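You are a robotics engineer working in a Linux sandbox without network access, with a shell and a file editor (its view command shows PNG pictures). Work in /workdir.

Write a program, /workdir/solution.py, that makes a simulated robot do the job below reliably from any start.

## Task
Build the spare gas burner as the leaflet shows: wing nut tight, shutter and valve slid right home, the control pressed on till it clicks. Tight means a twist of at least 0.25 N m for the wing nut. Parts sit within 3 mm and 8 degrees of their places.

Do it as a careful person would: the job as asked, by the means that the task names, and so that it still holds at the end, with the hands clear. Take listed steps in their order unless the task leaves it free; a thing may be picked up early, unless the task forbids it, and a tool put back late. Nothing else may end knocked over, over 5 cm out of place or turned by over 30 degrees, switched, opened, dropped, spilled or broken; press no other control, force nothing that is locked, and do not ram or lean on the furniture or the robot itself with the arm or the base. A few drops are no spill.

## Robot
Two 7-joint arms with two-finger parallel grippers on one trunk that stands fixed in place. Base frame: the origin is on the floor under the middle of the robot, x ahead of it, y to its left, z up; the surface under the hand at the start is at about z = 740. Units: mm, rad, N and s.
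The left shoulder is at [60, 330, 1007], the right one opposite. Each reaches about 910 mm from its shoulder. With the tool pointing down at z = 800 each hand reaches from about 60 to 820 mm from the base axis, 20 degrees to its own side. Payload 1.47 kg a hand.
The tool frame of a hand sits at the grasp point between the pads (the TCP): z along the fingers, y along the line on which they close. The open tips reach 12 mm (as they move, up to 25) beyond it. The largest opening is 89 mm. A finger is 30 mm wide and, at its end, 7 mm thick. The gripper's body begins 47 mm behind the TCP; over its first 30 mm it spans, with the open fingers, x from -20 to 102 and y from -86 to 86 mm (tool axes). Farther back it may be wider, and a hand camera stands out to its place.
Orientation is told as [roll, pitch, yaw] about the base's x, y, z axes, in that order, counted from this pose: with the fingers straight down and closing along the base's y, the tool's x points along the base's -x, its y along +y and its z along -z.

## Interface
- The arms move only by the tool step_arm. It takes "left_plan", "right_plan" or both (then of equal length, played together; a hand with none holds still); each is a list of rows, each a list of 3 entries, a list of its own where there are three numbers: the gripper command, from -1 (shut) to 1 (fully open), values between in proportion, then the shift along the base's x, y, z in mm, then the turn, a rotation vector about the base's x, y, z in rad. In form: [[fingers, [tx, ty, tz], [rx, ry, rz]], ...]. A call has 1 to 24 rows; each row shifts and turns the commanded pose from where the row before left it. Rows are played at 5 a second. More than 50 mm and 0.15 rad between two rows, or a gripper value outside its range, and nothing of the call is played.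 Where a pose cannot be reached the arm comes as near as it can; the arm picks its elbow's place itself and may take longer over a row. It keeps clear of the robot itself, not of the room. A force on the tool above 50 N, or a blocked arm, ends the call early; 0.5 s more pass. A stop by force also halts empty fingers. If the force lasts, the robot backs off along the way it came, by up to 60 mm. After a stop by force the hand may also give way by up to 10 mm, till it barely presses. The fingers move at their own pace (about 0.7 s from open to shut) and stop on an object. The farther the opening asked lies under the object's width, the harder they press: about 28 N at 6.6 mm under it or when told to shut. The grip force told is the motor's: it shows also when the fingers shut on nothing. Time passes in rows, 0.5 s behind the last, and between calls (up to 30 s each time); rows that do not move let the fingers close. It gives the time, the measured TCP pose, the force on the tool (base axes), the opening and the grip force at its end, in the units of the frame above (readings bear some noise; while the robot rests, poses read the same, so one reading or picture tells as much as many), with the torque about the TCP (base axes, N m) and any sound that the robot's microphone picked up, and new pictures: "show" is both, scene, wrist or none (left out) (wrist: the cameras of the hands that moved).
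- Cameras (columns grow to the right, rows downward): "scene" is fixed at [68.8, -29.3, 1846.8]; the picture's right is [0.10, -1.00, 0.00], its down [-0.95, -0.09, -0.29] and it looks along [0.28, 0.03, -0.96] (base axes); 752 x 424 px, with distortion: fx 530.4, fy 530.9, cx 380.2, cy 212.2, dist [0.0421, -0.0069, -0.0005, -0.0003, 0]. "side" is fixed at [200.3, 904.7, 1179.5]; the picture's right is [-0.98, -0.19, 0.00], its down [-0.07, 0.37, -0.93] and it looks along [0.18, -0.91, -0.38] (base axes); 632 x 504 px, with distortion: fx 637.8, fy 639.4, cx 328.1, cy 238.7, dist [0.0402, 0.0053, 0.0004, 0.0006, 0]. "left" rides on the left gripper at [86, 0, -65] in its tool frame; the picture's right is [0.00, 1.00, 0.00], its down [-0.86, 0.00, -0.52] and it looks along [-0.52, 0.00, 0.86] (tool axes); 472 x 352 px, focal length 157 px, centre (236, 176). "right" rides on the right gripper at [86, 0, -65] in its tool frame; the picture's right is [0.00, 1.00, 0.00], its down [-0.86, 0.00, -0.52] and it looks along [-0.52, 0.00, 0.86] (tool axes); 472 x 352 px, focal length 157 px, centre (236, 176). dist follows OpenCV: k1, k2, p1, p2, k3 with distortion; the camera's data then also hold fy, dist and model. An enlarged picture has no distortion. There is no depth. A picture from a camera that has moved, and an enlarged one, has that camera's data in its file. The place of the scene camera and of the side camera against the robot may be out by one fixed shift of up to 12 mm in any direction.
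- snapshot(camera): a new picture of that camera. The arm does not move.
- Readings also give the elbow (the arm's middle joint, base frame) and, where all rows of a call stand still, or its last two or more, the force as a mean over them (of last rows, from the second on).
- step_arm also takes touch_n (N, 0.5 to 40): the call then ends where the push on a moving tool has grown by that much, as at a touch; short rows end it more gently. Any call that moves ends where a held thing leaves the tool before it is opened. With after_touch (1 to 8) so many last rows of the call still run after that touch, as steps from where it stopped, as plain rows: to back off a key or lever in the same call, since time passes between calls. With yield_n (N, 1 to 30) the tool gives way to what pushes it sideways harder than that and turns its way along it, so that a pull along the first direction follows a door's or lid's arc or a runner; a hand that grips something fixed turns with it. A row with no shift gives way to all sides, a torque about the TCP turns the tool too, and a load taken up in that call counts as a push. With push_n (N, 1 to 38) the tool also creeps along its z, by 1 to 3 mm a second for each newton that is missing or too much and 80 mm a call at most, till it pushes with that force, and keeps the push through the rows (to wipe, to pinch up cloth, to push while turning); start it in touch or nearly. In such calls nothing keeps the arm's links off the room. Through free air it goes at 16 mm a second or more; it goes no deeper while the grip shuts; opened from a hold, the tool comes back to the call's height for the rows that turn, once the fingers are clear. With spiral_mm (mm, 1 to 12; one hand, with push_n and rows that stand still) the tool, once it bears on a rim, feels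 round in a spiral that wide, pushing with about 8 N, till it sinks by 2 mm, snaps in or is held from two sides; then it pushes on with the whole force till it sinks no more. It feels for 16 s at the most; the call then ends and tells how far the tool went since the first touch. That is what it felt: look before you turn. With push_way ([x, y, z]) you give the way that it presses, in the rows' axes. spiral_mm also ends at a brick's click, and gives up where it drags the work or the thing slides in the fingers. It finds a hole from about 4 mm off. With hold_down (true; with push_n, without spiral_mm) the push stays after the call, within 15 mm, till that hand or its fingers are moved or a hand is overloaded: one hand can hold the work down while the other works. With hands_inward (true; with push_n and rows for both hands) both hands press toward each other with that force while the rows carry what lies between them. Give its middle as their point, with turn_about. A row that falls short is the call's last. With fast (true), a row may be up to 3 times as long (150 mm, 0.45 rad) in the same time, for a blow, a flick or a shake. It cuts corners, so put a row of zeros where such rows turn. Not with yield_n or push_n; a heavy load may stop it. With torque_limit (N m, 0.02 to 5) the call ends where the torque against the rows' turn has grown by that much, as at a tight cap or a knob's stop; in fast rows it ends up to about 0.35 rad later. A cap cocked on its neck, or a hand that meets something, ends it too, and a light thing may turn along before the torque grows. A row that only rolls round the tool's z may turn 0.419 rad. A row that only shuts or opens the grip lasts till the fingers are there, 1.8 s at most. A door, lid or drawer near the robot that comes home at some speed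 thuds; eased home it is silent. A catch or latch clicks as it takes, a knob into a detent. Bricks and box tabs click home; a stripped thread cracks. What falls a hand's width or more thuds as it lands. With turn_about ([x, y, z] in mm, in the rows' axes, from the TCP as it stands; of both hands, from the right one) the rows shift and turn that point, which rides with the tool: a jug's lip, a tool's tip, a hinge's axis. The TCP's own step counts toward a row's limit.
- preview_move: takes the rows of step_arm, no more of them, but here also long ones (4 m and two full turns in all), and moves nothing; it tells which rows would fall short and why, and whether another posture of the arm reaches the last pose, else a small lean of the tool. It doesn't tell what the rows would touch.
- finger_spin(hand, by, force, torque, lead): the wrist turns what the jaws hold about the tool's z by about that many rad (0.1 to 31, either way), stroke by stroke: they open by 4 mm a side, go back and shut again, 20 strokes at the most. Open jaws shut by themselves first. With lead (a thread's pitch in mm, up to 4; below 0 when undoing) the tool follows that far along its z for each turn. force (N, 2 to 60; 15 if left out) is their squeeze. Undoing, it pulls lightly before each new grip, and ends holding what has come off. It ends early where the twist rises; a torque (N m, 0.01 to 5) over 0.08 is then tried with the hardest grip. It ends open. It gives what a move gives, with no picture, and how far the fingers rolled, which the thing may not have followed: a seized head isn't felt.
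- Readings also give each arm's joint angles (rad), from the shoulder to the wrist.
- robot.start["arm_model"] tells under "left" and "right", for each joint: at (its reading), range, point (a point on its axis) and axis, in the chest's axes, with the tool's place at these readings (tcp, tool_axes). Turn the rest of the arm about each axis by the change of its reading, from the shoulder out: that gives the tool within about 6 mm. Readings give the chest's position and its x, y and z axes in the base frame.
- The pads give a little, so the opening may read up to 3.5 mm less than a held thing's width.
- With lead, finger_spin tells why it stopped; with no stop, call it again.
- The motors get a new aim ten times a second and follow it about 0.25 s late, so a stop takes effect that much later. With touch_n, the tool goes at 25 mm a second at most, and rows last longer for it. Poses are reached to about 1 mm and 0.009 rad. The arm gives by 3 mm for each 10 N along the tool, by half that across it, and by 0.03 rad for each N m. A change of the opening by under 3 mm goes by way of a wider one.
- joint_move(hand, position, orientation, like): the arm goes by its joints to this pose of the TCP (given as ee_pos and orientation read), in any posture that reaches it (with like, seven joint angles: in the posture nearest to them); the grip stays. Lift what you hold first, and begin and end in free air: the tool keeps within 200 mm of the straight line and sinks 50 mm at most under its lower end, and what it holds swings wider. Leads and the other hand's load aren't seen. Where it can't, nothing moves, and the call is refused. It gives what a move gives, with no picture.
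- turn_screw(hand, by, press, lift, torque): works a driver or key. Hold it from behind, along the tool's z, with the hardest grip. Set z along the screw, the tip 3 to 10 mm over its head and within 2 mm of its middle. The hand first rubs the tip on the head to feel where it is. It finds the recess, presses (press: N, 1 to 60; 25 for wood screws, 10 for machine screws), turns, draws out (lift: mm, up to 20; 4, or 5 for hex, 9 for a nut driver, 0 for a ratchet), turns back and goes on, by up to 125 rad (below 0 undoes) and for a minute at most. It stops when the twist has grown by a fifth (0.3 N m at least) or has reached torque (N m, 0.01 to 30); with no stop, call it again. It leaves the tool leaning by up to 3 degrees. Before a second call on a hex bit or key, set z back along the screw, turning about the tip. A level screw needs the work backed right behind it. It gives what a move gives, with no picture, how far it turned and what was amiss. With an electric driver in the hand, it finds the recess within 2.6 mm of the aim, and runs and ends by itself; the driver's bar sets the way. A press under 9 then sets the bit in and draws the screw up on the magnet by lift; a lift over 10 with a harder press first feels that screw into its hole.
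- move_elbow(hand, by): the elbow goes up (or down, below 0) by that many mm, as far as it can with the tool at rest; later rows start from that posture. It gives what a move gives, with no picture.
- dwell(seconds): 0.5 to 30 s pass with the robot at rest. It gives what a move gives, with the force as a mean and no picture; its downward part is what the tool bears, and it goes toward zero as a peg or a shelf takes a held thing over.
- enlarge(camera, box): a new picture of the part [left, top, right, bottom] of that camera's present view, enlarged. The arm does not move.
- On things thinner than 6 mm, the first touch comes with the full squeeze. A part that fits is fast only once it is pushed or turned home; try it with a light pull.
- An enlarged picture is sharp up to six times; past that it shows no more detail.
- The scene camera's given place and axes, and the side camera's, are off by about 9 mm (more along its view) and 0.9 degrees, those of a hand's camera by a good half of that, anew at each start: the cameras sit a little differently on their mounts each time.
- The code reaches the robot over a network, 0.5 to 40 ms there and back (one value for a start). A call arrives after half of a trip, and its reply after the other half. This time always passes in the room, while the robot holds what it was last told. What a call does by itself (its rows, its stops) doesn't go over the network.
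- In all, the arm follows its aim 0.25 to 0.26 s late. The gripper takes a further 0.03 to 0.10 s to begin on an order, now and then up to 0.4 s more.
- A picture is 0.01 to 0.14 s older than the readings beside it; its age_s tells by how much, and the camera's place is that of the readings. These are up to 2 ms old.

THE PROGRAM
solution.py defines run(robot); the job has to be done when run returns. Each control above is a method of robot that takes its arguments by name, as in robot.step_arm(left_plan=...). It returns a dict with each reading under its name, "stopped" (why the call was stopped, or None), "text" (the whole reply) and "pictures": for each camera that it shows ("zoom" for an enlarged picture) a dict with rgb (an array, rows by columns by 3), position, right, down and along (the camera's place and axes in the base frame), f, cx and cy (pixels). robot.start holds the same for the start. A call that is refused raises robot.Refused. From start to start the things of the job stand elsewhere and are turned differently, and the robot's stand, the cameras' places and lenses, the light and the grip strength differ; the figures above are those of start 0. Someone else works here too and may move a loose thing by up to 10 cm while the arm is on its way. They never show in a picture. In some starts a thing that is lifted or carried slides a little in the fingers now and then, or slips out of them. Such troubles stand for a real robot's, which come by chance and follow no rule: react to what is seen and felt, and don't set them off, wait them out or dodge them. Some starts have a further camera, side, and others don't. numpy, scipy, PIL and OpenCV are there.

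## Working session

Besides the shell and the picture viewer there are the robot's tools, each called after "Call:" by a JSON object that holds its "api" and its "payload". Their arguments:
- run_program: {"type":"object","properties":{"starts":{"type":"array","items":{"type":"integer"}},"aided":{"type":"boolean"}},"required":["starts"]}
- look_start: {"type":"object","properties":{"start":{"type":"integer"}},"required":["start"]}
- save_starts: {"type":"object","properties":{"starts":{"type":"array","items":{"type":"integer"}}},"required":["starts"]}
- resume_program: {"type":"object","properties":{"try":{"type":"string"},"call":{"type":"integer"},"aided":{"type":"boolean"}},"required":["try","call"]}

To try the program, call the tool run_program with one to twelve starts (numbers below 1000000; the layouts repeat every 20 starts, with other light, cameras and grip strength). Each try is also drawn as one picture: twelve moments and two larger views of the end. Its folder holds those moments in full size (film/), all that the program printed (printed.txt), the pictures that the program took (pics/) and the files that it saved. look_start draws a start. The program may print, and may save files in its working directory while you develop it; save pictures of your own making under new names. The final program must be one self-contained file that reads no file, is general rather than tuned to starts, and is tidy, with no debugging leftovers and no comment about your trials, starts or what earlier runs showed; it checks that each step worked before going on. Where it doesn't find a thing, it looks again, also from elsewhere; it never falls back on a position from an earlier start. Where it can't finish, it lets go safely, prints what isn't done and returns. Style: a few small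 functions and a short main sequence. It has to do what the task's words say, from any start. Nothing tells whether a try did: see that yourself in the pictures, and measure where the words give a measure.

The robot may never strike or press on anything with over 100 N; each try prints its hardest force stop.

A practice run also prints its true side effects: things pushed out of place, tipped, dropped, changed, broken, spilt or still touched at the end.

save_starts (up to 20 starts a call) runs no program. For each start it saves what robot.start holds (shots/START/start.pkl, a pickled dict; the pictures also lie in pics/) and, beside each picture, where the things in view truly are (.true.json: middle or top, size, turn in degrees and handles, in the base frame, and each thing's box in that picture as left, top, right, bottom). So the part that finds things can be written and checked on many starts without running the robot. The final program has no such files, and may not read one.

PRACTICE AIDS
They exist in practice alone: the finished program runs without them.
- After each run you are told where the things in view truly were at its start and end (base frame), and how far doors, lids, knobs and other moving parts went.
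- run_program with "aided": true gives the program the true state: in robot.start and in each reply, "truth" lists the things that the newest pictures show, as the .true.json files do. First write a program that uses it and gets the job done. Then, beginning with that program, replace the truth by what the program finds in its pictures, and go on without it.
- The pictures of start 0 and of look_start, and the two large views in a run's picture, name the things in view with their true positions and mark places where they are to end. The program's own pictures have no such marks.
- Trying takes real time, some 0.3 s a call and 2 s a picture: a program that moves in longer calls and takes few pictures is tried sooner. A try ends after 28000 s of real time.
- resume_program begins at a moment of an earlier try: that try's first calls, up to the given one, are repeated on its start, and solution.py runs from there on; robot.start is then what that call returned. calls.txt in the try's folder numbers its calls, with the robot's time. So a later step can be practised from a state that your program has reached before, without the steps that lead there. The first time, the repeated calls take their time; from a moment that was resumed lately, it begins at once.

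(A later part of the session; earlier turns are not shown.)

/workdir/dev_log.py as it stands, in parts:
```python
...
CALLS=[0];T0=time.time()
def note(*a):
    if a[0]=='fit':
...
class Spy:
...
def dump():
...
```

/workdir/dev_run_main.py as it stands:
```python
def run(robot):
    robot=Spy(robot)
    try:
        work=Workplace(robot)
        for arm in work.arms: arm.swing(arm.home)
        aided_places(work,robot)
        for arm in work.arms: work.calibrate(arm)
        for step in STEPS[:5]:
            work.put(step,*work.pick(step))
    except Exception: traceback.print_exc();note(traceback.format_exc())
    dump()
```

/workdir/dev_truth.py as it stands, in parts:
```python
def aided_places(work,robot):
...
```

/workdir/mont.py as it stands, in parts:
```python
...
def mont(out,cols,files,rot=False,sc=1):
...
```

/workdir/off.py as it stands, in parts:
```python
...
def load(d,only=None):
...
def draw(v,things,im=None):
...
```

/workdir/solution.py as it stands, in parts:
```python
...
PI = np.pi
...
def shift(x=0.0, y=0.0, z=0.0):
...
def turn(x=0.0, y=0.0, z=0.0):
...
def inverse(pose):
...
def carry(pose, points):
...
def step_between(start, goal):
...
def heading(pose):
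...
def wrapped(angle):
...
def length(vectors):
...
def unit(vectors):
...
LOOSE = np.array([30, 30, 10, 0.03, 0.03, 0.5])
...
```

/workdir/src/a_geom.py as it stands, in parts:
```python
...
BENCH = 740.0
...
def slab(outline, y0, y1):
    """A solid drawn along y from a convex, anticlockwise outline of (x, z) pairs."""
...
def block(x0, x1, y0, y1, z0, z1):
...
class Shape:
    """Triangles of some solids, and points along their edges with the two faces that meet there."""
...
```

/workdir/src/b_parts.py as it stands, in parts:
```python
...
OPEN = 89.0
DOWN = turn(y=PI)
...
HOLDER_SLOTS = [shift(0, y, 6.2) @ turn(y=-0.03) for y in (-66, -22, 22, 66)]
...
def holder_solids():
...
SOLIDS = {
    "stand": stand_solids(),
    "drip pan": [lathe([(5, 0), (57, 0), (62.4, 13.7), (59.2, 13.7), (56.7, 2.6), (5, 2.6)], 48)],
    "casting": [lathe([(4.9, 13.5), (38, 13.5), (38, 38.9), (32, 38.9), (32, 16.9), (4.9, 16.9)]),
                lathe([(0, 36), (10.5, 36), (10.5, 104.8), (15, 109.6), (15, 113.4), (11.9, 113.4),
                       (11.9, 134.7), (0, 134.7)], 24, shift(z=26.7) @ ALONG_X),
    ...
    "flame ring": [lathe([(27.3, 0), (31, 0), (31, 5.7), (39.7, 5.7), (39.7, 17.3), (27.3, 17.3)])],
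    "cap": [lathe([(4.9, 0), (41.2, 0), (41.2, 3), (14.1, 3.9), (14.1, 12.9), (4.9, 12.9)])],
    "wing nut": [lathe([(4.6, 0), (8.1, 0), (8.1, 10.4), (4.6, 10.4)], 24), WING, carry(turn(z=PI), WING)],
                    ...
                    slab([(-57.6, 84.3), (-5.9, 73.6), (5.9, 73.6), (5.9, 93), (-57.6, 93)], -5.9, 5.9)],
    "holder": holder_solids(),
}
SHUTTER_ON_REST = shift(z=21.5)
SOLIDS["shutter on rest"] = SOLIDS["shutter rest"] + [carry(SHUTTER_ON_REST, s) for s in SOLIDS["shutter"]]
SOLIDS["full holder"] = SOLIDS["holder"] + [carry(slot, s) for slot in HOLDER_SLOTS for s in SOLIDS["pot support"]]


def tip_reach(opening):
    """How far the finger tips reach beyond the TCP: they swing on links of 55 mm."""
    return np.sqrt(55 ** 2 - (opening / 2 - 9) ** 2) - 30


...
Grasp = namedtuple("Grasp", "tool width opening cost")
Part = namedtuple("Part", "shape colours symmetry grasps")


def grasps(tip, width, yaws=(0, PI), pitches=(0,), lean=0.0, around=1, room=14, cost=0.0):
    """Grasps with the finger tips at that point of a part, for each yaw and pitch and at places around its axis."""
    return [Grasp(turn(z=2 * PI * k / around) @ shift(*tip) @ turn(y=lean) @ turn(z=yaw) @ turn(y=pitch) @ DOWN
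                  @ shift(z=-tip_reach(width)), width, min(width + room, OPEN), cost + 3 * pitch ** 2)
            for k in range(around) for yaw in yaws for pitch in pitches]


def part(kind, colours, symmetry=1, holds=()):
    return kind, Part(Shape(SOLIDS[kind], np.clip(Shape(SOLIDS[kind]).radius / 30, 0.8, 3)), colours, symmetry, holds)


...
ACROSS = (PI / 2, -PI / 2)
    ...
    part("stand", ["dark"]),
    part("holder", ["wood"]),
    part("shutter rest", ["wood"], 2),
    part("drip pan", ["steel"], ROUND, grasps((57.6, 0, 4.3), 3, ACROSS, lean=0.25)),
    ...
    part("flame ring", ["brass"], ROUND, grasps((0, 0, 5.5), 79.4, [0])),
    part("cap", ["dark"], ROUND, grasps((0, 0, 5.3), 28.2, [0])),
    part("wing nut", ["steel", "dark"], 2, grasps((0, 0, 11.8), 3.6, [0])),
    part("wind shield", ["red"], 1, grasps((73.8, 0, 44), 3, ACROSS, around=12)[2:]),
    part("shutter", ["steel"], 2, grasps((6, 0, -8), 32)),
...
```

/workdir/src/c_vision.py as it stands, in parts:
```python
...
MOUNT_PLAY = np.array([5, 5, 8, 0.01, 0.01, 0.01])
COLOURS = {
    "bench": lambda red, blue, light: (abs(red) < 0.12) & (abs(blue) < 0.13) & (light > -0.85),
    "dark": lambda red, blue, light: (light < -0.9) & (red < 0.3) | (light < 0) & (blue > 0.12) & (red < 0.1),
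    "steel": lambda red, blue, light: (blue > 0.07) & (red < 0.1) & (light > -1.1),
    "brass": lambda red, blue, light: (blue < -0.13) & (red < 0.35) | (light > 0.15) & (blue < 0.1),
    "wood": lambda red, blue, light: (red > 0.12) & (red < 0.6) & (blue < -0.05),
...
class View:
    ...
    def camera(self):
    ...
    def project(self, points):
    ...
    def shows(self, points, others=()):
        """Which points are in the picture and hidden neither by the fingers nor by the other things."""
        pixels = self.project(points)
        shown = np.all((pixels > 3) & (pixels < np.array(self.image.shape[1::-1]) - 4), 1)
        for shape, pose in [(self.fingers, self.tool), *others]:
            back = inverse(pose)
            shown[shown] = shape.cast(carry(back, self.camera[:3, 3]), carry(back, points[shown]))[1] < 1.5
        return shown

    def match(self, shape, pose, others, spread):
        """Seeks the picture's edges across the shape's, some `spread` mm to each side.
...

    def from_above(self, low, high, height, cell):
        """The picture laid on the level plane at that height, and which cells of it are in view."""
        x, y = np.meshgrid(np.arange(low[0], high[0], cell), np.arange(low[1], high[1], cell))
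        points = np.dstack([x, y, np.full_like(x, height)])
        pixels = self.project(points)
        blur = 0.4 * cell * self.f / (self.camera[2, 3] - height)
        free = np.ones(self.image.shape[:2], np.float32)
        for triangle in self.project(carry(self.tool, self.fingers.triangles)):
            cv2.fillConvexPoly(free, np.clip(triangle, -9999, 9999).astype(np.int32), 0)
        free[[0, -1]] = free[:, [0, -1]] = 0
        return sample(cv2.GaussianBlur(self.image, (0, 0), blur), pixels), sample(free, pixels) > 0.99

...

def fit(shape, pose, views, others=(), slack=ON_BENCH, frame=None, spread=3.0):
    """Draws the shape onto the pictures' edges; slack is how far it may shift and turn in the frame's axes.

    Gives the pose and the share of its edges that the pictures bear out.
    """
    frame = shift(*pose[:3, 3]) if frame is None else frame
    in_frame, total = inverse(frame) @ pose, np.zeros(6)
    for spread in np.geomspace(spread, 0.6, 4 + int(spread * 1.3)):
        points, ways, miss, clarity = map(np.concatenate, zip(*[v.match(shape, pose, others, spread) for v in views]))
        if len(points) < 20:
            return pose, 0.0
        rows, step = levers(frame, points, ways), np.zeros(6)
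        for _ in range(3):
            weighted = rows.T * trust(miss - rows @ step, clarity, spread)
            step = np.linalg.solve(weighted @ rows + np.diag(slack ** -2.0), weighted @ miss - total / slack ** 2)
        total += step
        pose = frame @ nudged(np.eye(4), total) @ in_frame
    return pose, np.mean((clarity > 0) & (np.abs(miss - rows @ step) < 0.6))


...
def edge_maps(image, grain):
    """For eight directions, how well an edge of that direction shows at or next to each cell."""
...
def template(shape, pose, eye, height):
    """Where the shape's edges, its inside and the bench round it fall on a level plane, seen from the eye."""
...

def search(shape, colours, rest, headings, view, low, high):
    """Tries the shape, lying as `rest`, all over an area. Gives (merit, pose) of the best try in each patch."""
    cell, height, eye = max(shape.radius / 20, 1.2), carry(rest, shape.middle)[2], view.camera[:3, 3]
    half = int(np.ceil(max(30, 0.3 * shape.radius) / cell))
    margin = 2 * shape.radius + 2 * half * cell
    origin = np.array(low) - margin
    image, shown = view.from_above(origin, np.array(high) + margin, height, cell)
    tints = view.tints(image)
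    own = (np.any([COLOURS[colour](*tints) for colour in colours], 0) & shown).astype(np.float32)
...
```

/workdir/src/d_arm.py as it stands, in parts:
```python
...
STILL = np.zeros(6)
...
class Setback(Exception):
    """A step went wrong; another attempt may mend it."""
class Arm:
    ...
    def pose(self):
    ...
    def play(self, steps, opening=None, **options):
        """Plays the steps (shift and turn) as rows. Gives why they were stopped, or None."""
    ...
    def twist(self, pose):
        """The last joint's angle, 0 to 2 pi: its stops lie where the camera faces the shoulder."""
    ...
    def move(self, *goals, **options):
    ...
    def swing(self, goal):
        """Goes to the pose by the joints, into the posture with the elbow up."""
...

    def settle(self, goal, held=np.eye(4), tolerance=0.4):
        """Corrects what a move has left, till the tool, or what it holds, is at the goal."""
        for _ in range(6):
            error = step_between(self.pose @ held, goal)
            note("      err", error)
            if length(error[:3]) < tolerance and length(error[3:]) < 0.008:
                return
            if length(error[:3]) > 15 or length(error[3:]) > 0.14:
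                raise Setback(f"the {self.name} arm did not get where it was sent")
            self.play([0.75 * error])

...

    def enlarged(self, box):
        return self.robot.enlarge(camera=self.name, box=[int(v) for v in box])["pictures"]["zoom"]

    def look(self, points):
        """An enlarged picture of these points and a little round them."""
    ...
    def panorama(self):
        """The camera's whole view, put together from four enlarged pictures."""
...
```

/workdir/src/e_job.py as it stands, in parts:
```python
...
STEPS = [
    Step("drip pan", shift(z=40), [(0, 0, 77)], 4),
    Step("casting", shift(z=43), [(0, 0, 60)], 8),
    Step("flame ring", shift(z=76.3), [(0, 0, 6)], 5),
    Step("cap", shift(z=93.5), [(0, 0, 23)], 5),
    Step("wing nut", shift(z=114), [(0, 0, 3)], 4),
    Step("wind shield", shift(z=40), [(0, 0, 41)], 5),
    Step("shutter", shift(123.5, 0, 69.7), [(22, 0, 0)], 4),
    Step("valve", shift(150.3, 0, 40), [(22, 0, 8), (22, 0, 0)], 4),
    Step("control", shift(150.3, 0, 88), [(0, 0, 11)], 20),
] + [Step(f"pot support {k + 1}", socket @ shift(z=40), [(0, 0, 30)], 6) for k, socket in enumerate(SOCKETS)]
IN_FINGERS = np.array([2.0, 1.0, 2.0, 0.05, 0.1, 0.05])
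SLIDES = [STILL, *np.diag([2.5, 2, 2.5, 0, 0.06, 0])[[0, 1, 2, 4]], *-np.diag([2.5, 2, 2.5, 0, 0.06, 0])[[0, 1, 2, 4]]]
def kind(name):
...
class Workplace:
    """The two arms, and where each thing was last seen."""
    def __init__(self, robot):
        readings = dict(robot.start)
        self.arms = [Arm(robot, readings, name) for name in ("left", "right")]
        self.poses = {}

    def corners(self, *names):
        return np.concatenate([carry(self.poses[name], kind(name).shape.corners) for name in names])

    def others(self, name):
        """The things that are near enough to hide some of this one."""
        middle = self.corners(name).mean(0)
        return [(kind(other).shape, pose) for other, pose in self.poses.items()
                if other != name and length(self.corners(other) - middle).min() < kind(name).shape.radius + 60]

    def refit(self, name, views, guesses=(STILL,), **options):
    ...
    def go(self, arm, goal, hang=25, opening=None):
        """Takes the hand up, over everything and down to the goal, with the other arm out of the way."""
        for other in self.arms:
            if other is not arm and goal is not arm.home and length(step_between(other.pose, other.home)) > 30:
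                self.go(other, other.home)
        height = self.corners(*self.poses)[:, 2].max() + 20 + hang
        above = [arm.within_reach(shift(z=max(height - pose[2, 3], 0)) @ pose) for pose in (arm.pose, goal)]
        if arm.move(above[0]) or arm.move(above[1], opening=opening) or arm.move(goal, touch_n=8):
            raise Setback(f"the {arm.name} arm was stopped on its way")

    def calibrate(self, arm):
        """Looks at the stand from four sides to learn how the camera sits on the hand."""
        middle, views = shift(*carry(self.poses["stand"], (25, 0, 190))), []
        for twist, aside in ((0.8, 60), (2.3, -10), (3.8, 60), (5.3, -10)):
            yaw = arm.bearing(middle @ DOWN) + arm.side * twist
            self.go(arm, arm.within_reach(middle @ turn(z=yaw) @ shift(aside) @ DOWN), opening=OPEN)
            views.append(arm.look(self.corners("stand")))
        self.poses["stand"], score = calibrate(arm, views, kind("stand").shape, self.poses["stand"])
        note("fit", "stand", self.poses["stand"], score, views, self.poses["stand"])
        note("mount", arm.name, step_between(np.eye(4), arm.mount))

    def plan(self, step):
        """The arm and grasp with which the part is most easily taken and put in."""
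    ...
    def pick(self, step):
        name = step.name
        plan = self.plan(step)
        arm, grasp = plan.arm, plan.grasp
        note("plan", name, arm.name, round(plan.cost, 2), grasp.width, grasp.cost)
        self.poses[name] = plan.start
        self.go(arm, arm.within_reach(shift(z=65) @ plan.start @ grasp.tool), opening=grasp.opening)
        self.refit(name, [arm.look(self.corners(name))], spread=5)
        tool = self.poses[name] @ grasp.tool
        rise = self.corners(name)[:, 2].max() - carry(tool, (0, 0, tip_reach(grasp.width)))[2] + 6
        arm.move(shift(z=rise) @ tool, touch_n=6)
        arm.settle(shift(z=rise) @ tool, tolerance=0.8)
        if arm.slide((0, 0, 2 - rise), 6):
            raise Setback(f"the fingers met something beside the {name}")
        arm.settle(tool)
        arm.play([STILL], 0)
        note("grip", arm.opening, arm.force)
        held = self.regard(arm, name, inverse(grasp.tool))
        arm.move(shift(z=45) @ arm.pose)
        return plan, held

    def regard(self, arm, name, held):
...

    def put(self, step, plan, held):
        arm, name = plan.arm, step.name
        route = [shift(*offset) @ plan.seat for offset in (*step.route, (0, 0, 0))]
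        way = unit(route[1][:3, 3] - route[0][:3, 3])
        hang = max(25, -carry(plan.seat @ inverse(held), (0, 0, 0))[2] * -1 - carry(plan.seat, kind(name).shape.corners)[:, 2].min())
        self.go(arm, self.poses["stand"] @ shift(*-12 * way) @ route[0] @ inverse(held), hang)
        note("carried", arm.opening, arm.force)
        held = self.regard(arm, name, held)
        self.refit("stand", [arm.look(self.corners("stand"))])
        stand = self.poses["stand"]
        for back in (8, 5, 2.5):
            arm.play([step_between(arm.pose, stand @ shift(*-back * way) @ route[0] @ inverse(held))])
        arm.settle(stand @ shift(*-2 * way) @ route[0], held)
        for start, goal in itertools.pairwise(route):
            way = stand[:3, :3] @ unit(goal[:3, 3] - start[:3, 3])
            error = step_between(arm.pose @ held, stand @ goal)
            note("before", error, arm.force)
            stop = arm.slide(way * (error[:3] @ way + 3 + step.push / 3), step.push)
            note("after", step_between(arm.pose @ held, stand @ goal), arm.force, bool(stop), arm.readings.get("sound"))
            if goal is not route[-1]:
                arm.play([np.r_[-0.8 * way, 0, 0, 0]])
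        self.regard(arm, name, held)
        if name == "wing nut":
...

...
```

Call:
{"api": "resume_program", "payload": {"try": "010_start0", "call": 2}}

```text
start 0: the program ran to its end; ended at 63 s after 75 calls; force stops 0; side effects: none; picture: runs/012_start0/film.png
truly, at the start (base frame, mm): burner stand middle [488.0, 68.0, 798.0], turned -97.0 degrees; drip pan middle [333.0, -416.0, 747.0], turned 153.0 degrees; burner casting middle [298.0, 102.0, 760.0], turned -90.0 degrees; flame ring middle [521.0, -183.0, 749.0], turned 145.0 degrees; burner cap middle [516.0, -307.0, 747.0], turned -3.0 degrees; wind shield middle [462.0, 398.0, 770.0], turned 168.0 degrees; gas valve middle [311.0, -124.0, 769.0], turned -59.0 degrees; air shutter middle [307.0, -47.0, 761.0], turned -16.0 degrees; pot support middle [312.0, 394.0, 793.0], turned 174.0 degrees; pot support middle [307.0, 350.0, 793.0], turned 174.0 degrees; pot support middle [302.0, 306.0, 793.0], turned 174.0 degrees; pot support middle [297.0, 262.0, 793.0], turned 174.0 degrees; wing nut middle [375.0, -119.0, 749.0], turned -12.0 degrees; gas control middle [265.0, -294.0, 749.0], turned 161.0 degrees; shutter rest middle [307.0, -47.0, 745.0], turned -106.0 degrees; support holder middle [296.0, 329.0, 760.0], turned -96.0 degrees
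truly, at the end (base frame, mm): burner stand middle [488.0, 68.0, 798.0], turned -97.0 degrees; drip pan middle [333.0, -416.0, 747.0], turned 153.0 degrees; burner casting middle [298.0, 102.0, 760.0], turned -90.0 degrees; flame ring middle [521.0, -183.0, 749.0], turned 145.0 degrees; burner cap middle [516.0, -307.0, 747.0], turned -3.0 degrees; wind shield middle [462.0, 398.0, 770.0], turned 168.0 degrees; gas valve middle [311.0, -124.0, 769.0], turned -59.0 degrees; air shutter middle [307.0, -47.0, 761.0], turned -16.0 degrees; pot support middle [312.0, 394.0, 793.0], turned 174.0 degrees; pot support middle [307.0, 350.0, 793.0], turned 174.0 degrees; pot support middle [302.0, 306.0, 793.0], turned 174.0 degrees; pot support middle [297.0, 262.0, 793.0], turned 174.0 degrees; wing nut middle [375.0, -119.0, 749.0], turned -12.0 degrees; gas control middle [265.0, -294.0, 749.0], turned 161.0 degrees; leaflet middle [751.0, -35.0, 873.0], turned -92.0 degrees; shutter rest middle [307.0, -47.0, 745.0], turned -106.0 degrees
0 [500.2 501.6 501.4 502.4 502.3 502.4 502.2 502.4 502.4 502.4 503.2 503.1] [3.   0.8  1.2  0.   0.   0.11]
0 [503.1 503.1 502.5 502.5 502.5 502.4 502.4 502.4 502.4 501.4 501.5 501.5] [1.7  1.3  1.3  0.11 0.06 0.11]
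1 [-99.5 -99.5 -99.5 -98.2 -98.3 -98.3 -98.3 -98.3 -97.3 -97.4 -97.4 -97.4] [0.3 2.2 0.1 0.  0.  0. ]
2 [950.2 950.1 950.1 950.1 950.1 948.8 948.9 948.9 947.9 948.1 948.1 948.1] [1.3  1.5  2.3  0.11 0.06 0.11]
3 [0.4  0.4  0.52 0.52 0.52 0.52 0.57 0.57 0.57 0.57 0.57 0.8 ] [0.9  1.   0.3  0.4  1.49 0.06]
5 [-68.47 -68.47 -68.53 -68.53 -68.53 -67.9  -68.01 -68.01 -68.01 -67.61 -67.49 -67.49] [0.1  0.8  0.1  0.11 0.   1.03]
time: 62.7
left_ee_pos: [349.9, 560.1, 1020.2]
left_orientation: [0.002, -0.002, 1.897]
left_wrist_force: [-0.2, -0.3, 0.7]
left_torque: [-0.01, -0.02, 0.0]
left_width: 89.1
left_grasp_force: 0.2
left_joint angles: [-0.072, -0.422, -0.504, 2.244, -0.211, 1.281, -1.723]
left_elbow: [-19.3, 349.9, 1291.9]
right_ee_pos: [501.4, -96.5, 947.9]
right_orientation: [0.012, 0.021, -1.178]
right_wrist_force: [-0.4, 0.0, 0.7]
right_torque: [0.0, -0.01, 0.02]
right_width: 88.9
right_grasp_force: 0.1
right_joint angles: [0.403, 0.105, 0.079, 1.976, 0.012, 1.047, -1.489]
right_elbow: [134.0, -296.5, 1295.4]
right joints allow a turn about the tool's z of: [4.538, -1.571]
chest position: [0.2, -0.0, 1007.1]
chest axes: [[1.0, 0.0, 0.0], [0.0, 1.0, 0.0], [0.0, 0.0, 1.0]]
```

```bash
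cd /workdir && python - <<'E'
import re
p='/workdir/src/d_arm.py';s=open(p).read()
a=s.index("    def settle(");b=s.index("    def enlarged(")
s=s[:a]+'''    def settle(self, goal, held=np.eye(4)):
        """Brings the tool, or what it holds, as near to the goal as the arm's smallest steps allow."""
        for _ in range(6):
            error = step_between(self.pose @ held, goal)
            if length(error[3:]) > 0.012:
                step = step_between(self.pose, goal @ inverse(held))
            else:
                step = np.r_[np.round(error[:3]) * (np.abs(error[:3]) > 0.58), 0, 0, 0]
            if not step.any():
                return note("      err", _, error)
            if length(step[:3]) > 40 or length(step[3:]) > 0.5:
                raise Setback(f"the {self.name} arm did not get where it was sent")
            self.slide(step, 10)
        note("      unsettled", error)

    def slide(self, way, touch):
        """Moves straight by that way, or till something resists with `touch` N. Tells whether something did."""
        step = np.r_[way, 0, 0, 0][:6]
        count = int(max(length(step[:3]) / 3, length(step[3:]) / 0.1)) + 1
        return self.play([step / count] * count, touch_n=touch)

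'''+s[b:]
open(p,'w').write(s)
p='/workdir/src/b_parts.py';s=open(p).read()
s=s.replace("grasps((0, 0, 11.8), 3.6, [0])","grasps((0, 0, 3), 16.2, [0])").replace("(14.1, 3.9), (14.1, 12.9)","(13.6, 3.9), (13.6, 12.9)").replace("28.2, [0]","27, [0]")
open(p,'w').write(s)
p='/workdir/src/e_job.py';s=open(p).read()
a=s.index("    def put(")
s=s[:a]+'''    def feed(self, arm, name, held, goal, way, push, to_stop=True):
        """Slides the held part along the way to the goal; where it catches, it is tried again a little aside."""
        across = unit(np.cross(way, (1, 0.1, 0)))
        for k in range(12):
            short = step_between(arm.pose @ held, goal)[:3] @ way + 2 * (k > 0)
            aside = 0.5 * np.sqrt(k) * turn(*2.4 * k * way)[:3, :3] @ across
            arm.settle(shift(*aside - short * way) @ goal, held)
            stop = arm.slide(way * (short + 3 + push / 3), push)
            note("after", step_between(arm.pose @ held, goal), arm.force, bool(stop))
            held = self.regard(arm, name, held)
            if step_between(arm.pose @ held, goal)[:3] @ way < SHORT.get(name.rstrip(" 1234"), 1.3):
                return held
        raise Setback(f"the {name} did not go home")

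    def put(self, step, plan, held):
        arm, name = plan.arm, step.name
        route = [shift(*offset) @ plan.seat for offset in (*step.route, (0, 0, 0))]
        hang = max(25, (plan.seat @ inverse(held))[2, 3] - carry(plan.seat, kind(name).shape.corners)[:, 2].min())
        self.go(arm, self.poses["stand"] @ shift(z=12) @ route[0] @ inverse(held), hang)
        note("carried", arm.opening, arm.force)
        held = self.regard(arm, name, held)
        self.refit("stand", [arm.look(self.corners("stand"))])
        route = [self.poses["stand"] @ pose for pose in route]
        arm.settle(route[0], held)
        for start, goal in itertools.pairwise(route):
            held = self.feed(arm, name, held, goal, unit(goal[:3, 3] - start[:3, 3]), step.push)
        if name == "wing nut":
            self.screw(arm)
        arm.play([STILL], plan.grasp.opening)
        arm.move(shift(z=50) @ arm.pose, touch_n=6)
        self.refit("stand", [arm.look(self.corners("stand"))])
        self.refit(name, [arm.look(self.corners(name))], slack=LOOSE)
        note("seated", name, step_between(plan.seat, inverse(self.poses["stand"]) @ self.poses[name]))

    def screw(self, arm):
        for stroke in range(24):
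            room = arm.twist(arm.pose) - 0.5 if arm.side > 0 else 2 * PI - 0.6 - arm.twist(arm.pose)
            angle = min(room, PI)
            count = int(angle / 0.3) + 1
            before = arm.pose
            stop = arm.play([np.r_[0, 0, 0, 0, 0, -angle / count]] * count, torque_limit=0.4, push_n=3)
            note("stroke", round(angle, 2), arm.pose[:3, 3], round(wrapped(heading(before) - heading(arm.pose) - 1) + 1, 2), arm.force, arm.readings[arm.name + "_torque"], arm.opening)
            self.poses["wing nut"] = arm.pose @ inverse(before) @ self.poses["wing nut"]
            self.regard(arm, "wing nut", inverse(arm.pose) @ self.poses["wing nut"])
            if stop:
                return
            arm.play([STILL], 50)
            arm.play([np.r_[0, 0, 0, 0, 0, PI / 8]] * 8)
            self.regard(arm, "wing nut", inverse(arm.pose) @ self.poses["wing nut"])
            arm.settle(shift(*self.poses["stand"][:2, 3], self.poses["wing nut"][2, 3] + 28) @ turn(z=heading(arm.pose @ DOWN)) @ DOWN)
            arm.play([STILL], 0)
'''
s=s.replace("        arm.settle(shift(z=rise) @ tool, tolerance=0.8)\n","        arm.settle(shift(z=rise) @ tool)\n")
s=s.replace("[(0, 0, 77)]","[(0, 0, 79)]").replace("[(0, 0, 60)]","[(0, 0, 62)]").replace("[(0, 0, 6)]","[(0, 0, 8)]").replace("[(0, 0, 23)]","[(0, 0, 25)]").replace("[(0, 0, 3)]","[(0, 0, 5)]").replace("[(0, 0, 41)]","[(0, 0, 43)]").replace("(22, 0, 8)","(22, 0, 10)").replace("[(0, 0, 11)]","[(0, 0, 13)]").replace("[(0, 0, 30)]","[(0, 0, 32)]").replace("[(22, 0, 0)], 4","[(25, 0, 0)], 4")
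s=s.replace("IN_FINGERS =","SHORT = {'control': 5, 'pot support': 12, 'wing nut': 1.5, 'valve': 3, 'shutter': 3}\nIN_FINGERS =",1)
open(p,'w').write(s)
E
cat > dev_run.py <<'E'
def run(robot):
    robot=Spy(robot);S={}
    try:
        work=Workplace(robot);first=0
        if RESUME:
            first,work.poses,mounts=pickle.loads(RESUME)
            for a,m in zip(work.arms,mounts): a.mount=m;a.asked=a.opening
        else:
            for arm in work.arms: arm.swing(arm.home)
            aided_places(work,robot)
            for arm in work.arms: work.calibrate(arm)
        for i,step in list(enumerate(STEPS))[first:LAST]:
            S[i]=(CALLS[0],pickle.dumps((i,work.poses,[a.mount for a in work.arms])))
            work.put(step,*work.pick(step))
    except Exception: print(traceback.format_exc()[-300:]);note(traceback.format_exc())
    dump();pickle.dump(S,open('states.pkl','wb'))
E
cat > b.sh <<'E'
# b.sh [last [run first]]
cd /workdir; cat src/*.py dev_log.py dev_truth.py dev_run.py > solution.py
python - "$@" <<'P'
import sys,pickle
a=sys.argv[1:];r=None
if len(a)>1: c,r=pickle.load(open(f'runs/{a[1]}/states.pkl','rb'))[int(a[2])];print('resume at call',c)
open('solution.py','a').write(f'LAST={a[0] if a else 99}\nRESUME={r!r}\n')
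P
python -c "import solution"
E
sh b.sh
```

```text
(no output)
```

Call:
{"api": "run_program", "payload": {"starts": [0], "aided": true}}

```text
start 0: the program ran to its end; ended at 111 s after 74 calls; force stops 0; side effects: gb casting is still touched; picture: runs/013_start0/film.png
truly, at the start (base frame, mm): burner stand middle [488.0, 68.0, 798.0], turned -97.0 degrees; drip pan middle [333.0, -416.0, 747.0], turned 153.0 degrees; burner casting middle [298.0, 102.0, 760.0], turned -90.0 degrees; flame ring middle [521.0, -183.0, 749.0], turned 145.0 degrees; burner cap middle [516.0, -307.0, 747.0], turned -3.0 degrees; wind shield middle [462.0, 398.0, 770.0], turned 168.0 degrees; gas valve middle [311.0, -124.0, 769.0], turned -59.0 degrees; air shutter middle [307.0, -47.0, 761.0], turned -16.0 degrees; pot support middle [312.0, 394.0, 793.0], turned 174.0 degrees; pot support middle [307.0, 350.0, 793.0], turned 174.0 degrees; pot support middle [302.0, 306.0, 793.0], turned 174.0 degrees; pot support middle [297.0, 262.0, 793.0], turned 174.0 degrees; wing nut middle [375.0, -119.0, 749.0], turned -12.0 degrees; gas control middle [265.0, -294.0, 749.0], turned 161.0 degrees; shutter rest middle [307.0, -47.0, 745.0], turned -106.0 degrees; support holder middle [296.0, 329.0, 760.0], turned -96.0 degrees
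truly, at the end (base frame, mm): burner stand middle [488.0, 68.0, 798.0], turned -97.0 degrees; drip pan middle [493.0, 119.0, 787.0], turned -98.0 degrees; burner casting middle [261.0, 153.0, 760.0], turned -90.0 degrees; flame ring middle [521.0, -183.0, 749.0], turned 145.0 degrees; burner cap middle [516.0, -307.0, 747.0], turned -3.0 degrees; wind shield middle [462.0, 398.0, 770.0], turned 168.0 degrees; gas valve middle [311.0, -124.0, 769.0], turned -59.0 degrees; air shutter middle [307.0, -47.0, 761.0], turned -16.0 degrees; pot support middle [312.0, 394.0, 793.0], turned 174.0 degrees; pot support middle [307.0, 350.0, 793.0], turned 174.0 degrees; pot support middle [302.0, 306.0, 793.0], turned 174.0 degrees; pot support middle [297.0, 262.0, 793.0], turned 174.0 degrees; wing nut middle [375.0, -119.0, 749.0], turned -12.0 degrees; gas control middle [265.0, -294.0, 749.0], turned 161.0 degrees; shutter rest middle [307.0, -47.0, 745.0], turned -106.0 degrees; support holder middle [296.0, 329.0, 760.0], turned -96.0 degrees
recent call last):
  File "solution.py", line 856, in run
    work.put(step,*work.pick(step))
                   ~~~~~~~~~^^^^^^
  File "solution.py", line 735, in pick
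    raise Setback(f"the fingers met something beside the {name}")
<run_path>.Setback: the fingers met something beside the casting

calls 74 real 76 cpu 7
```

```bash
cd /workdir && grep -v "stop: stopped in row.*as much as was asked\|fit stand" runs/013_start0/notes.txt | awk '/plan wing/{f=1} f||/after|seated|unsett/' | cut -c1-200 | head -120
```

```text
62 after [0.3 -0.4 0.2 | 0.3 -0.3 -0.2] [-0.6 -1.0 1.2] True
67 seated drip pan [-0.0 -0.3 0.1 | -0.0 -0.0 0.2]
```

```bash
cd /workdir && cat > t_a.py <<'E'
from off import *
V,_=load('runs/007_start10',range(6))
for f in glob.glob(f'/workdir/shots/10/pics/*.true.json'):
    for t in json.load(open(f))['things']:
        if t['name']=='leaflet': L=t
print(L)
sh=Shape([slab([(0,3),(4,0),(187,262),(183,265)],-210,210)],3)
p=shift(*L['centre'][:2],740)@turn(z=np.radians(L['yaw']+90))@shift(-96.5)
mont('/tmp/m.png',2,[draw(V[2],[(sh,p)])[:,:472],draw(V[5],[(sh,p)])[:,472:]],False,1.3)
E
python t_a.py
```

```text
{'name': 'leaflet', 'centre': [743.0, 16.0, 873.0], 'size': [420.0, 193.0, 265.0], 'yaw': -89.0, 'tilt': 0, 'foot_top_z': [740.0, 1005.0], 'box': [123, 203, 260, 305]}
```

View /tmp/m.png

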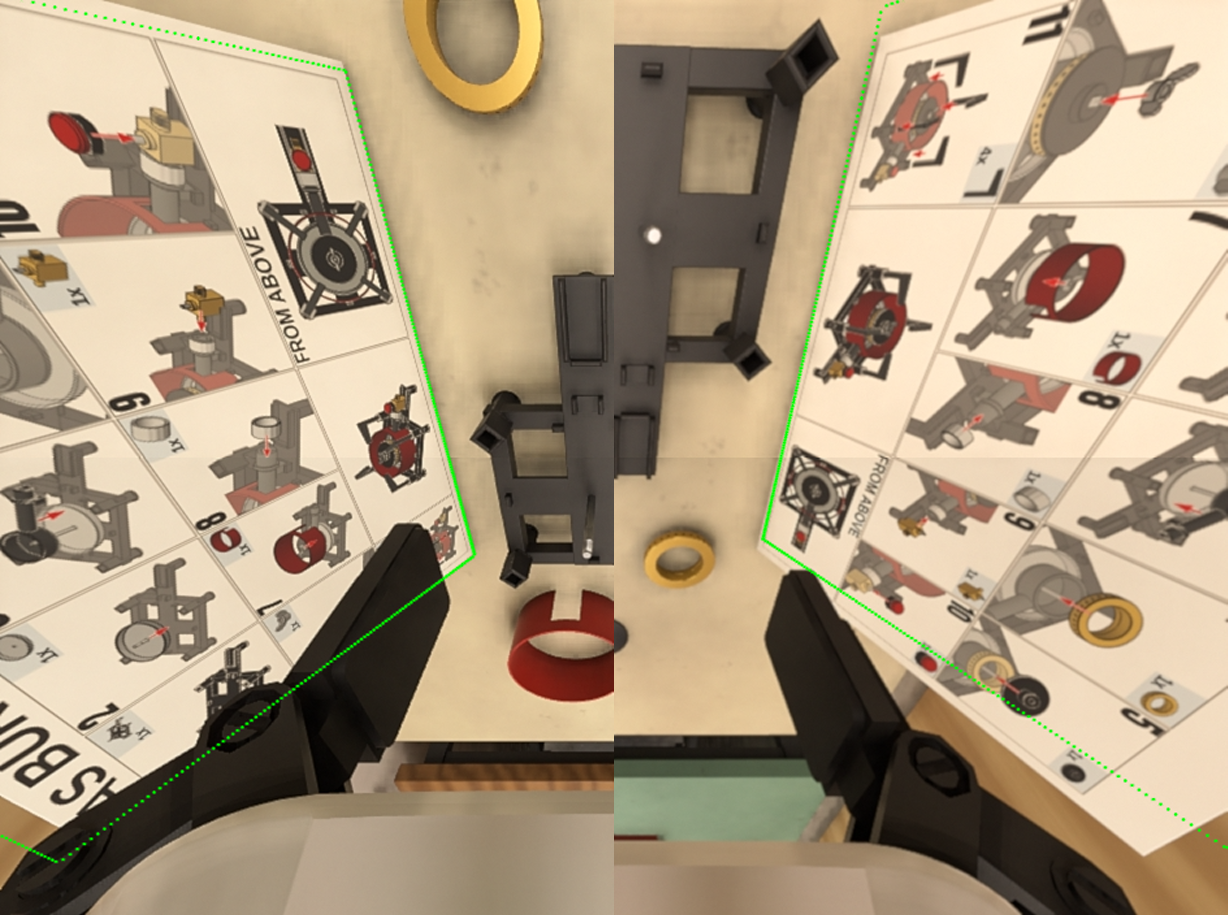

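```bash
cd /workdir && python - <<'E'
p='/workdir/src/c_vision.py';s=open(p).read()
s=s.replace('''    def from_above(self, low, high, height, cell):
        """The picture laid on the level plane at that height, and which cells of it are in view."""''','''    def from_above(self, low, high, height, cell, others=()):
        """The picture laid on the level plane at that height, and which of its cells nothing known covers."""''')
s=s.replace('''        for triangle in self.project(carry(self.tool, self.fingers.triangles)):
            cv2.fillConvexPoly(free, np.clip(triangle, -9999, 9999).astype(np.int32), 0)
''','''        for shape, pose in [(self.fingers, self.tool), *others]:
            triangles = carry(pose, shape.triangles)
            ahead = np.all(carry(inverse(self.camera), triangles)[..., 2] > 1, 1)
            for triangle in self.project(triangles[ahead]):
                cv2.fillConvexPoly(free, np.clip(triangle, -30000, 30000).astype(np.int32), 0)
''')
s=s.replace("frame=None, spread=3.0):\n    \"\"\"Draws","frame=None, spread=3.0, tolerance=0.6):\n    \"\"\"Draws")
s=s.replace("np.geomspace(spread, 0.6, 4 + int(spread * 1.3))","np.geomspace(spread, tolerance, 4 + int(0.8 * spread / tolerance))").replace("(np.abs(miss - rows @ step) < 0.6))","(np.abs(miss - rows @ step) < tolerance))")
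s=s.replace('''    "dark":''','''    "paper": lambda red, blue, light: (blue > 0.03) & (light > -0.3),
    "dark":''')
a=s.index("def search(")
s=s[:a]+'''def search(shape, colours, attitudes, view, others):
    """Tries the shape in each attitude all over the bench in view. Gives (merit, pose) of each patch's best try."""
    cell, eye = np.clip(shape.radius / 20, 1.2, 8), view.camera[:3, 3]
    height, half = min(carry(attitudes[0], shape.middle)[2], BENCH + 55), int(np.ceil(max(30, 0.3 * min(shape.radius, 150)) / cell))
    ahead, margin = unit(view.camera[:2, 2]), 2 * shape.radius + 2 * half * cell
    patches = np.array(list(itertools.product(*[np.arange(a + half * cell, b + half * cell, 2 * half * cell) for a, b in WORK_AREA])))
    patches = patches[np.abs((patches - eye[:2]) @ ahead - 140) < 200]
    origin = patches.min(0) - margin
    image, shown = view.from_above(origin, patches.max(0) + margin, height, cell, others)
    tints = view.tints(image)
    own = (np.any([COLOURS[colour](*tints) for colour in colours], 0) & shown).astype(np.float32)
    layers = np.concatenate([edge_maps(image, view.grain), [own, COLOURS["bench"](*tints)]]) * shown
    window = np.lib.stride_tricks.sliding_window_view(layers, (2 * half + 1,) * 2, (1, 2))

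    def mean_at(layer, points):
        x, y = np.clip(np.round((points - origin) / cell).astype(int) - half, 0, np.array(window.shape[2:0:-1]) - 1).T
        return window[layer, y, x].sum(0) / max(len(x), 1)

    def attempt(patch, attitude):
        pose = shift(*patch - carry(attitude, shape.middle)[:2]) @ attitude
        edge, direction, inside, around = template(shape, pose, eye, height)
        merit = 0.6 * mean_at(direction, edge) + 0.2 * mean_at(8, inside) + 0.2 * mean_at(9, around)
        row, column = np.unravel_index(merit.argmax(), merit.shape)
        return merit.max(), shift((column - half) * cell, (row - half) * cell) @ pose

    size = int(shape.radius / cell)
    promise = cv2.blur(own, (int(1.5 * size),) * 2) * cv2.blur(layers[9], (4 * size,) * 2) ** 2
    columns, rows = ((patches - origin) / cell).astype(int).T
    promise = cv2.dilate(promise, np.ones((2 * half + 1,) * 2))[rows, columns]
    return [max((attempt(patches[k], attitude) for attitude in attitudes), key=lambda t: t[0])
            for k in np.argsort(-promise)[:PATCHES] if promise[k] > 0.01]
'''
s=s.replace("COLOURS = {","WORK_AREA = [(190, 860), (-680, 680)]\nPATCHES = 16\nCOLOURS = {",1)
open(p,'w').write(s)

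p='/workdir/src/b_parts.py';s=open(p).read()
s=s.replace('''    "holder": holder_solids(),
''','''    "holder": holder_solids(),
    "leaflet": [carry(turn(y=0.6), block(0, 4, y, y + 70, z, z + 80)) for y in range(-210, 210, 70) for z in range(2, 320, 80)],
''')
a=s.index("SHUTTER_ON_REST =");b=s.index("def tip_reach")
s=s[:a]+"SHUTTER_ON_REST = shift(z=21.5)\n\n\n"+s[b:]
a=s.index("Part = namedtuple");b=s.index("def grasps")
s=s[:a]+'Part = namedtuple("Part", "solids shape colours symmetry grasps")\n\n\n'+s[b:]
s=s.replace("return kind, Part(Shape(SOLIDS[kind], np.clip(Shape(SOLIDS[kind]).radius / 30, 0.8, 3)), colours, symmetry, holds)",
 "solids = SOLIDS[kind]\n    return kind, Part(solids, Shape(solids, np.sqrt(Shape(solids).radius) / 4.5), colours, symmetry, holds)")
s=s.replace('''    part("holder", ["wood"]),
    part("shutter rest", ["wood"], 2),''','''    part("leaflet", ["paper"]),
    part("holder", ["wood", "dark"]),
    part("shutter rest", ["wood", "steel"], 2),''')
s=s.replace('grasps((73.8, 0, 44), 3, ACROSS, around=12)[2:])','grasps((73.8, 0, 44), 3, ACROSS[1:], around=12)[3:7]\n         + grasps((73.8, 0, 44), 3, ACROSS[:1], around=12)[6:10])')
open(p,'w').write(s)

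p='/workdir/src/e_job.py';s=open(p).read()
s=s.replace('''        self.poses = {}
''','''        self.poses = {}
        self.riders = {"shutter": ("shutter rest", SHUTTER_ON_REST),
                       **{f"pot support {k + 1}": ("holder", slot) for k, slot in enumerate(HOLDER_SLOTS)}}

    def load(self, name):
        """The thing and all that rides on it, with their poses in its frame."""
        return {name: np.eye(4), **{rider: pose for rider, (base, pose) in self.riders.items() if base == name}}

    def remember(self, name, pose):
        self.poses.update({member: pose @ place for member, place in self.load(name).items()})
''')
s=s.replace('''    def calibrate(self, arm):''','''    def look_around(self, aside=0):
        """Pictures of the whole bench."""
        views = []
        for arm, y in itertools.product(self.arms, (410, 190, -30)):
            self.go(arm, shift(470 - aside, (y + aside) * arm.side, BENCH + 285) @ turn(z=arm.side * PI / 2) @ DOWN, opening=OPEN)
            views.append(arm.panorama())
        return views

    def locate(self, name, views):
        """Seeks a thing in the pictures, apart from those that are known. Tells whether it was found."""
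        solids = [carry(pose, solid) for member, pose in self.load(name).items() for solid in kind(member).solids]
        shape, part = Shape(solids, kind(name).shape.radius / 25), kind(name)
        known = [(kind(other).shape, pose) for other, pose in self.poses.items()]
        yaws = np.arange(-0.2, 0.21, 0.05) if name == "leaflet" else np.arange(0, 2 * PI / part.symmetry - 0.1, PI / 18)
        attitudes = [shift(z=BENCH) @ turn(z=yaw) for yaw in yaws]
        coarse = Shape(solids, shape.radius / 14)
        tries = sorted((t for view in views for t in search(coarse, part.colours, attitudes, view, known)), key=lambda t: -t[0])
        found = []
        for merit, pose in tries[:8]:
            near = sorted(views, key=lambda v: length(carry(v.camera, (0, 0, 350)) - pose[:3, 3]))[:2]
            pose, score = fit(shape, pose, near, known, spread=max(5, shape.radius / 25), tolerance=1.2)
            found.append((merit + score, merit, score, pose, near))
        found.sort(key=lambda f: -f[0])
        return found

    def calibrate(self, arm):''')
s=s.replace("height = self.corners(*self.poses)[:, 2].max() + 20 + hang","height = BENCH + 155 + hang")
open(p,'w').write(s)
E
cp dev_run.py dev_run_main.py; cat > dev_run.py <<'E'
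def run(robot):
    robot=Spy(robot);S={}
    try:
        work=Workplace(robot)
        for arm in work.arms: arm.swing(arm.home)
        views=work.look_around()
        f=work.locate('stand',views);print([np.round(c[1:3],2) for c in f][:3]);work.remember('stand',max(f,key=lambda c:c[1])[3])
        for arm in work.arms[::-1]: work.calibrate(arm)
        print(*[t for t in TXT if 'fit' in t or 'stop' in t],sep='\n')
    except Exception: print(traceback.format_exc()[-300:]);note(traceback.format_exc())
    dump()
E
sh b.sh
```

```text
(no output)
```

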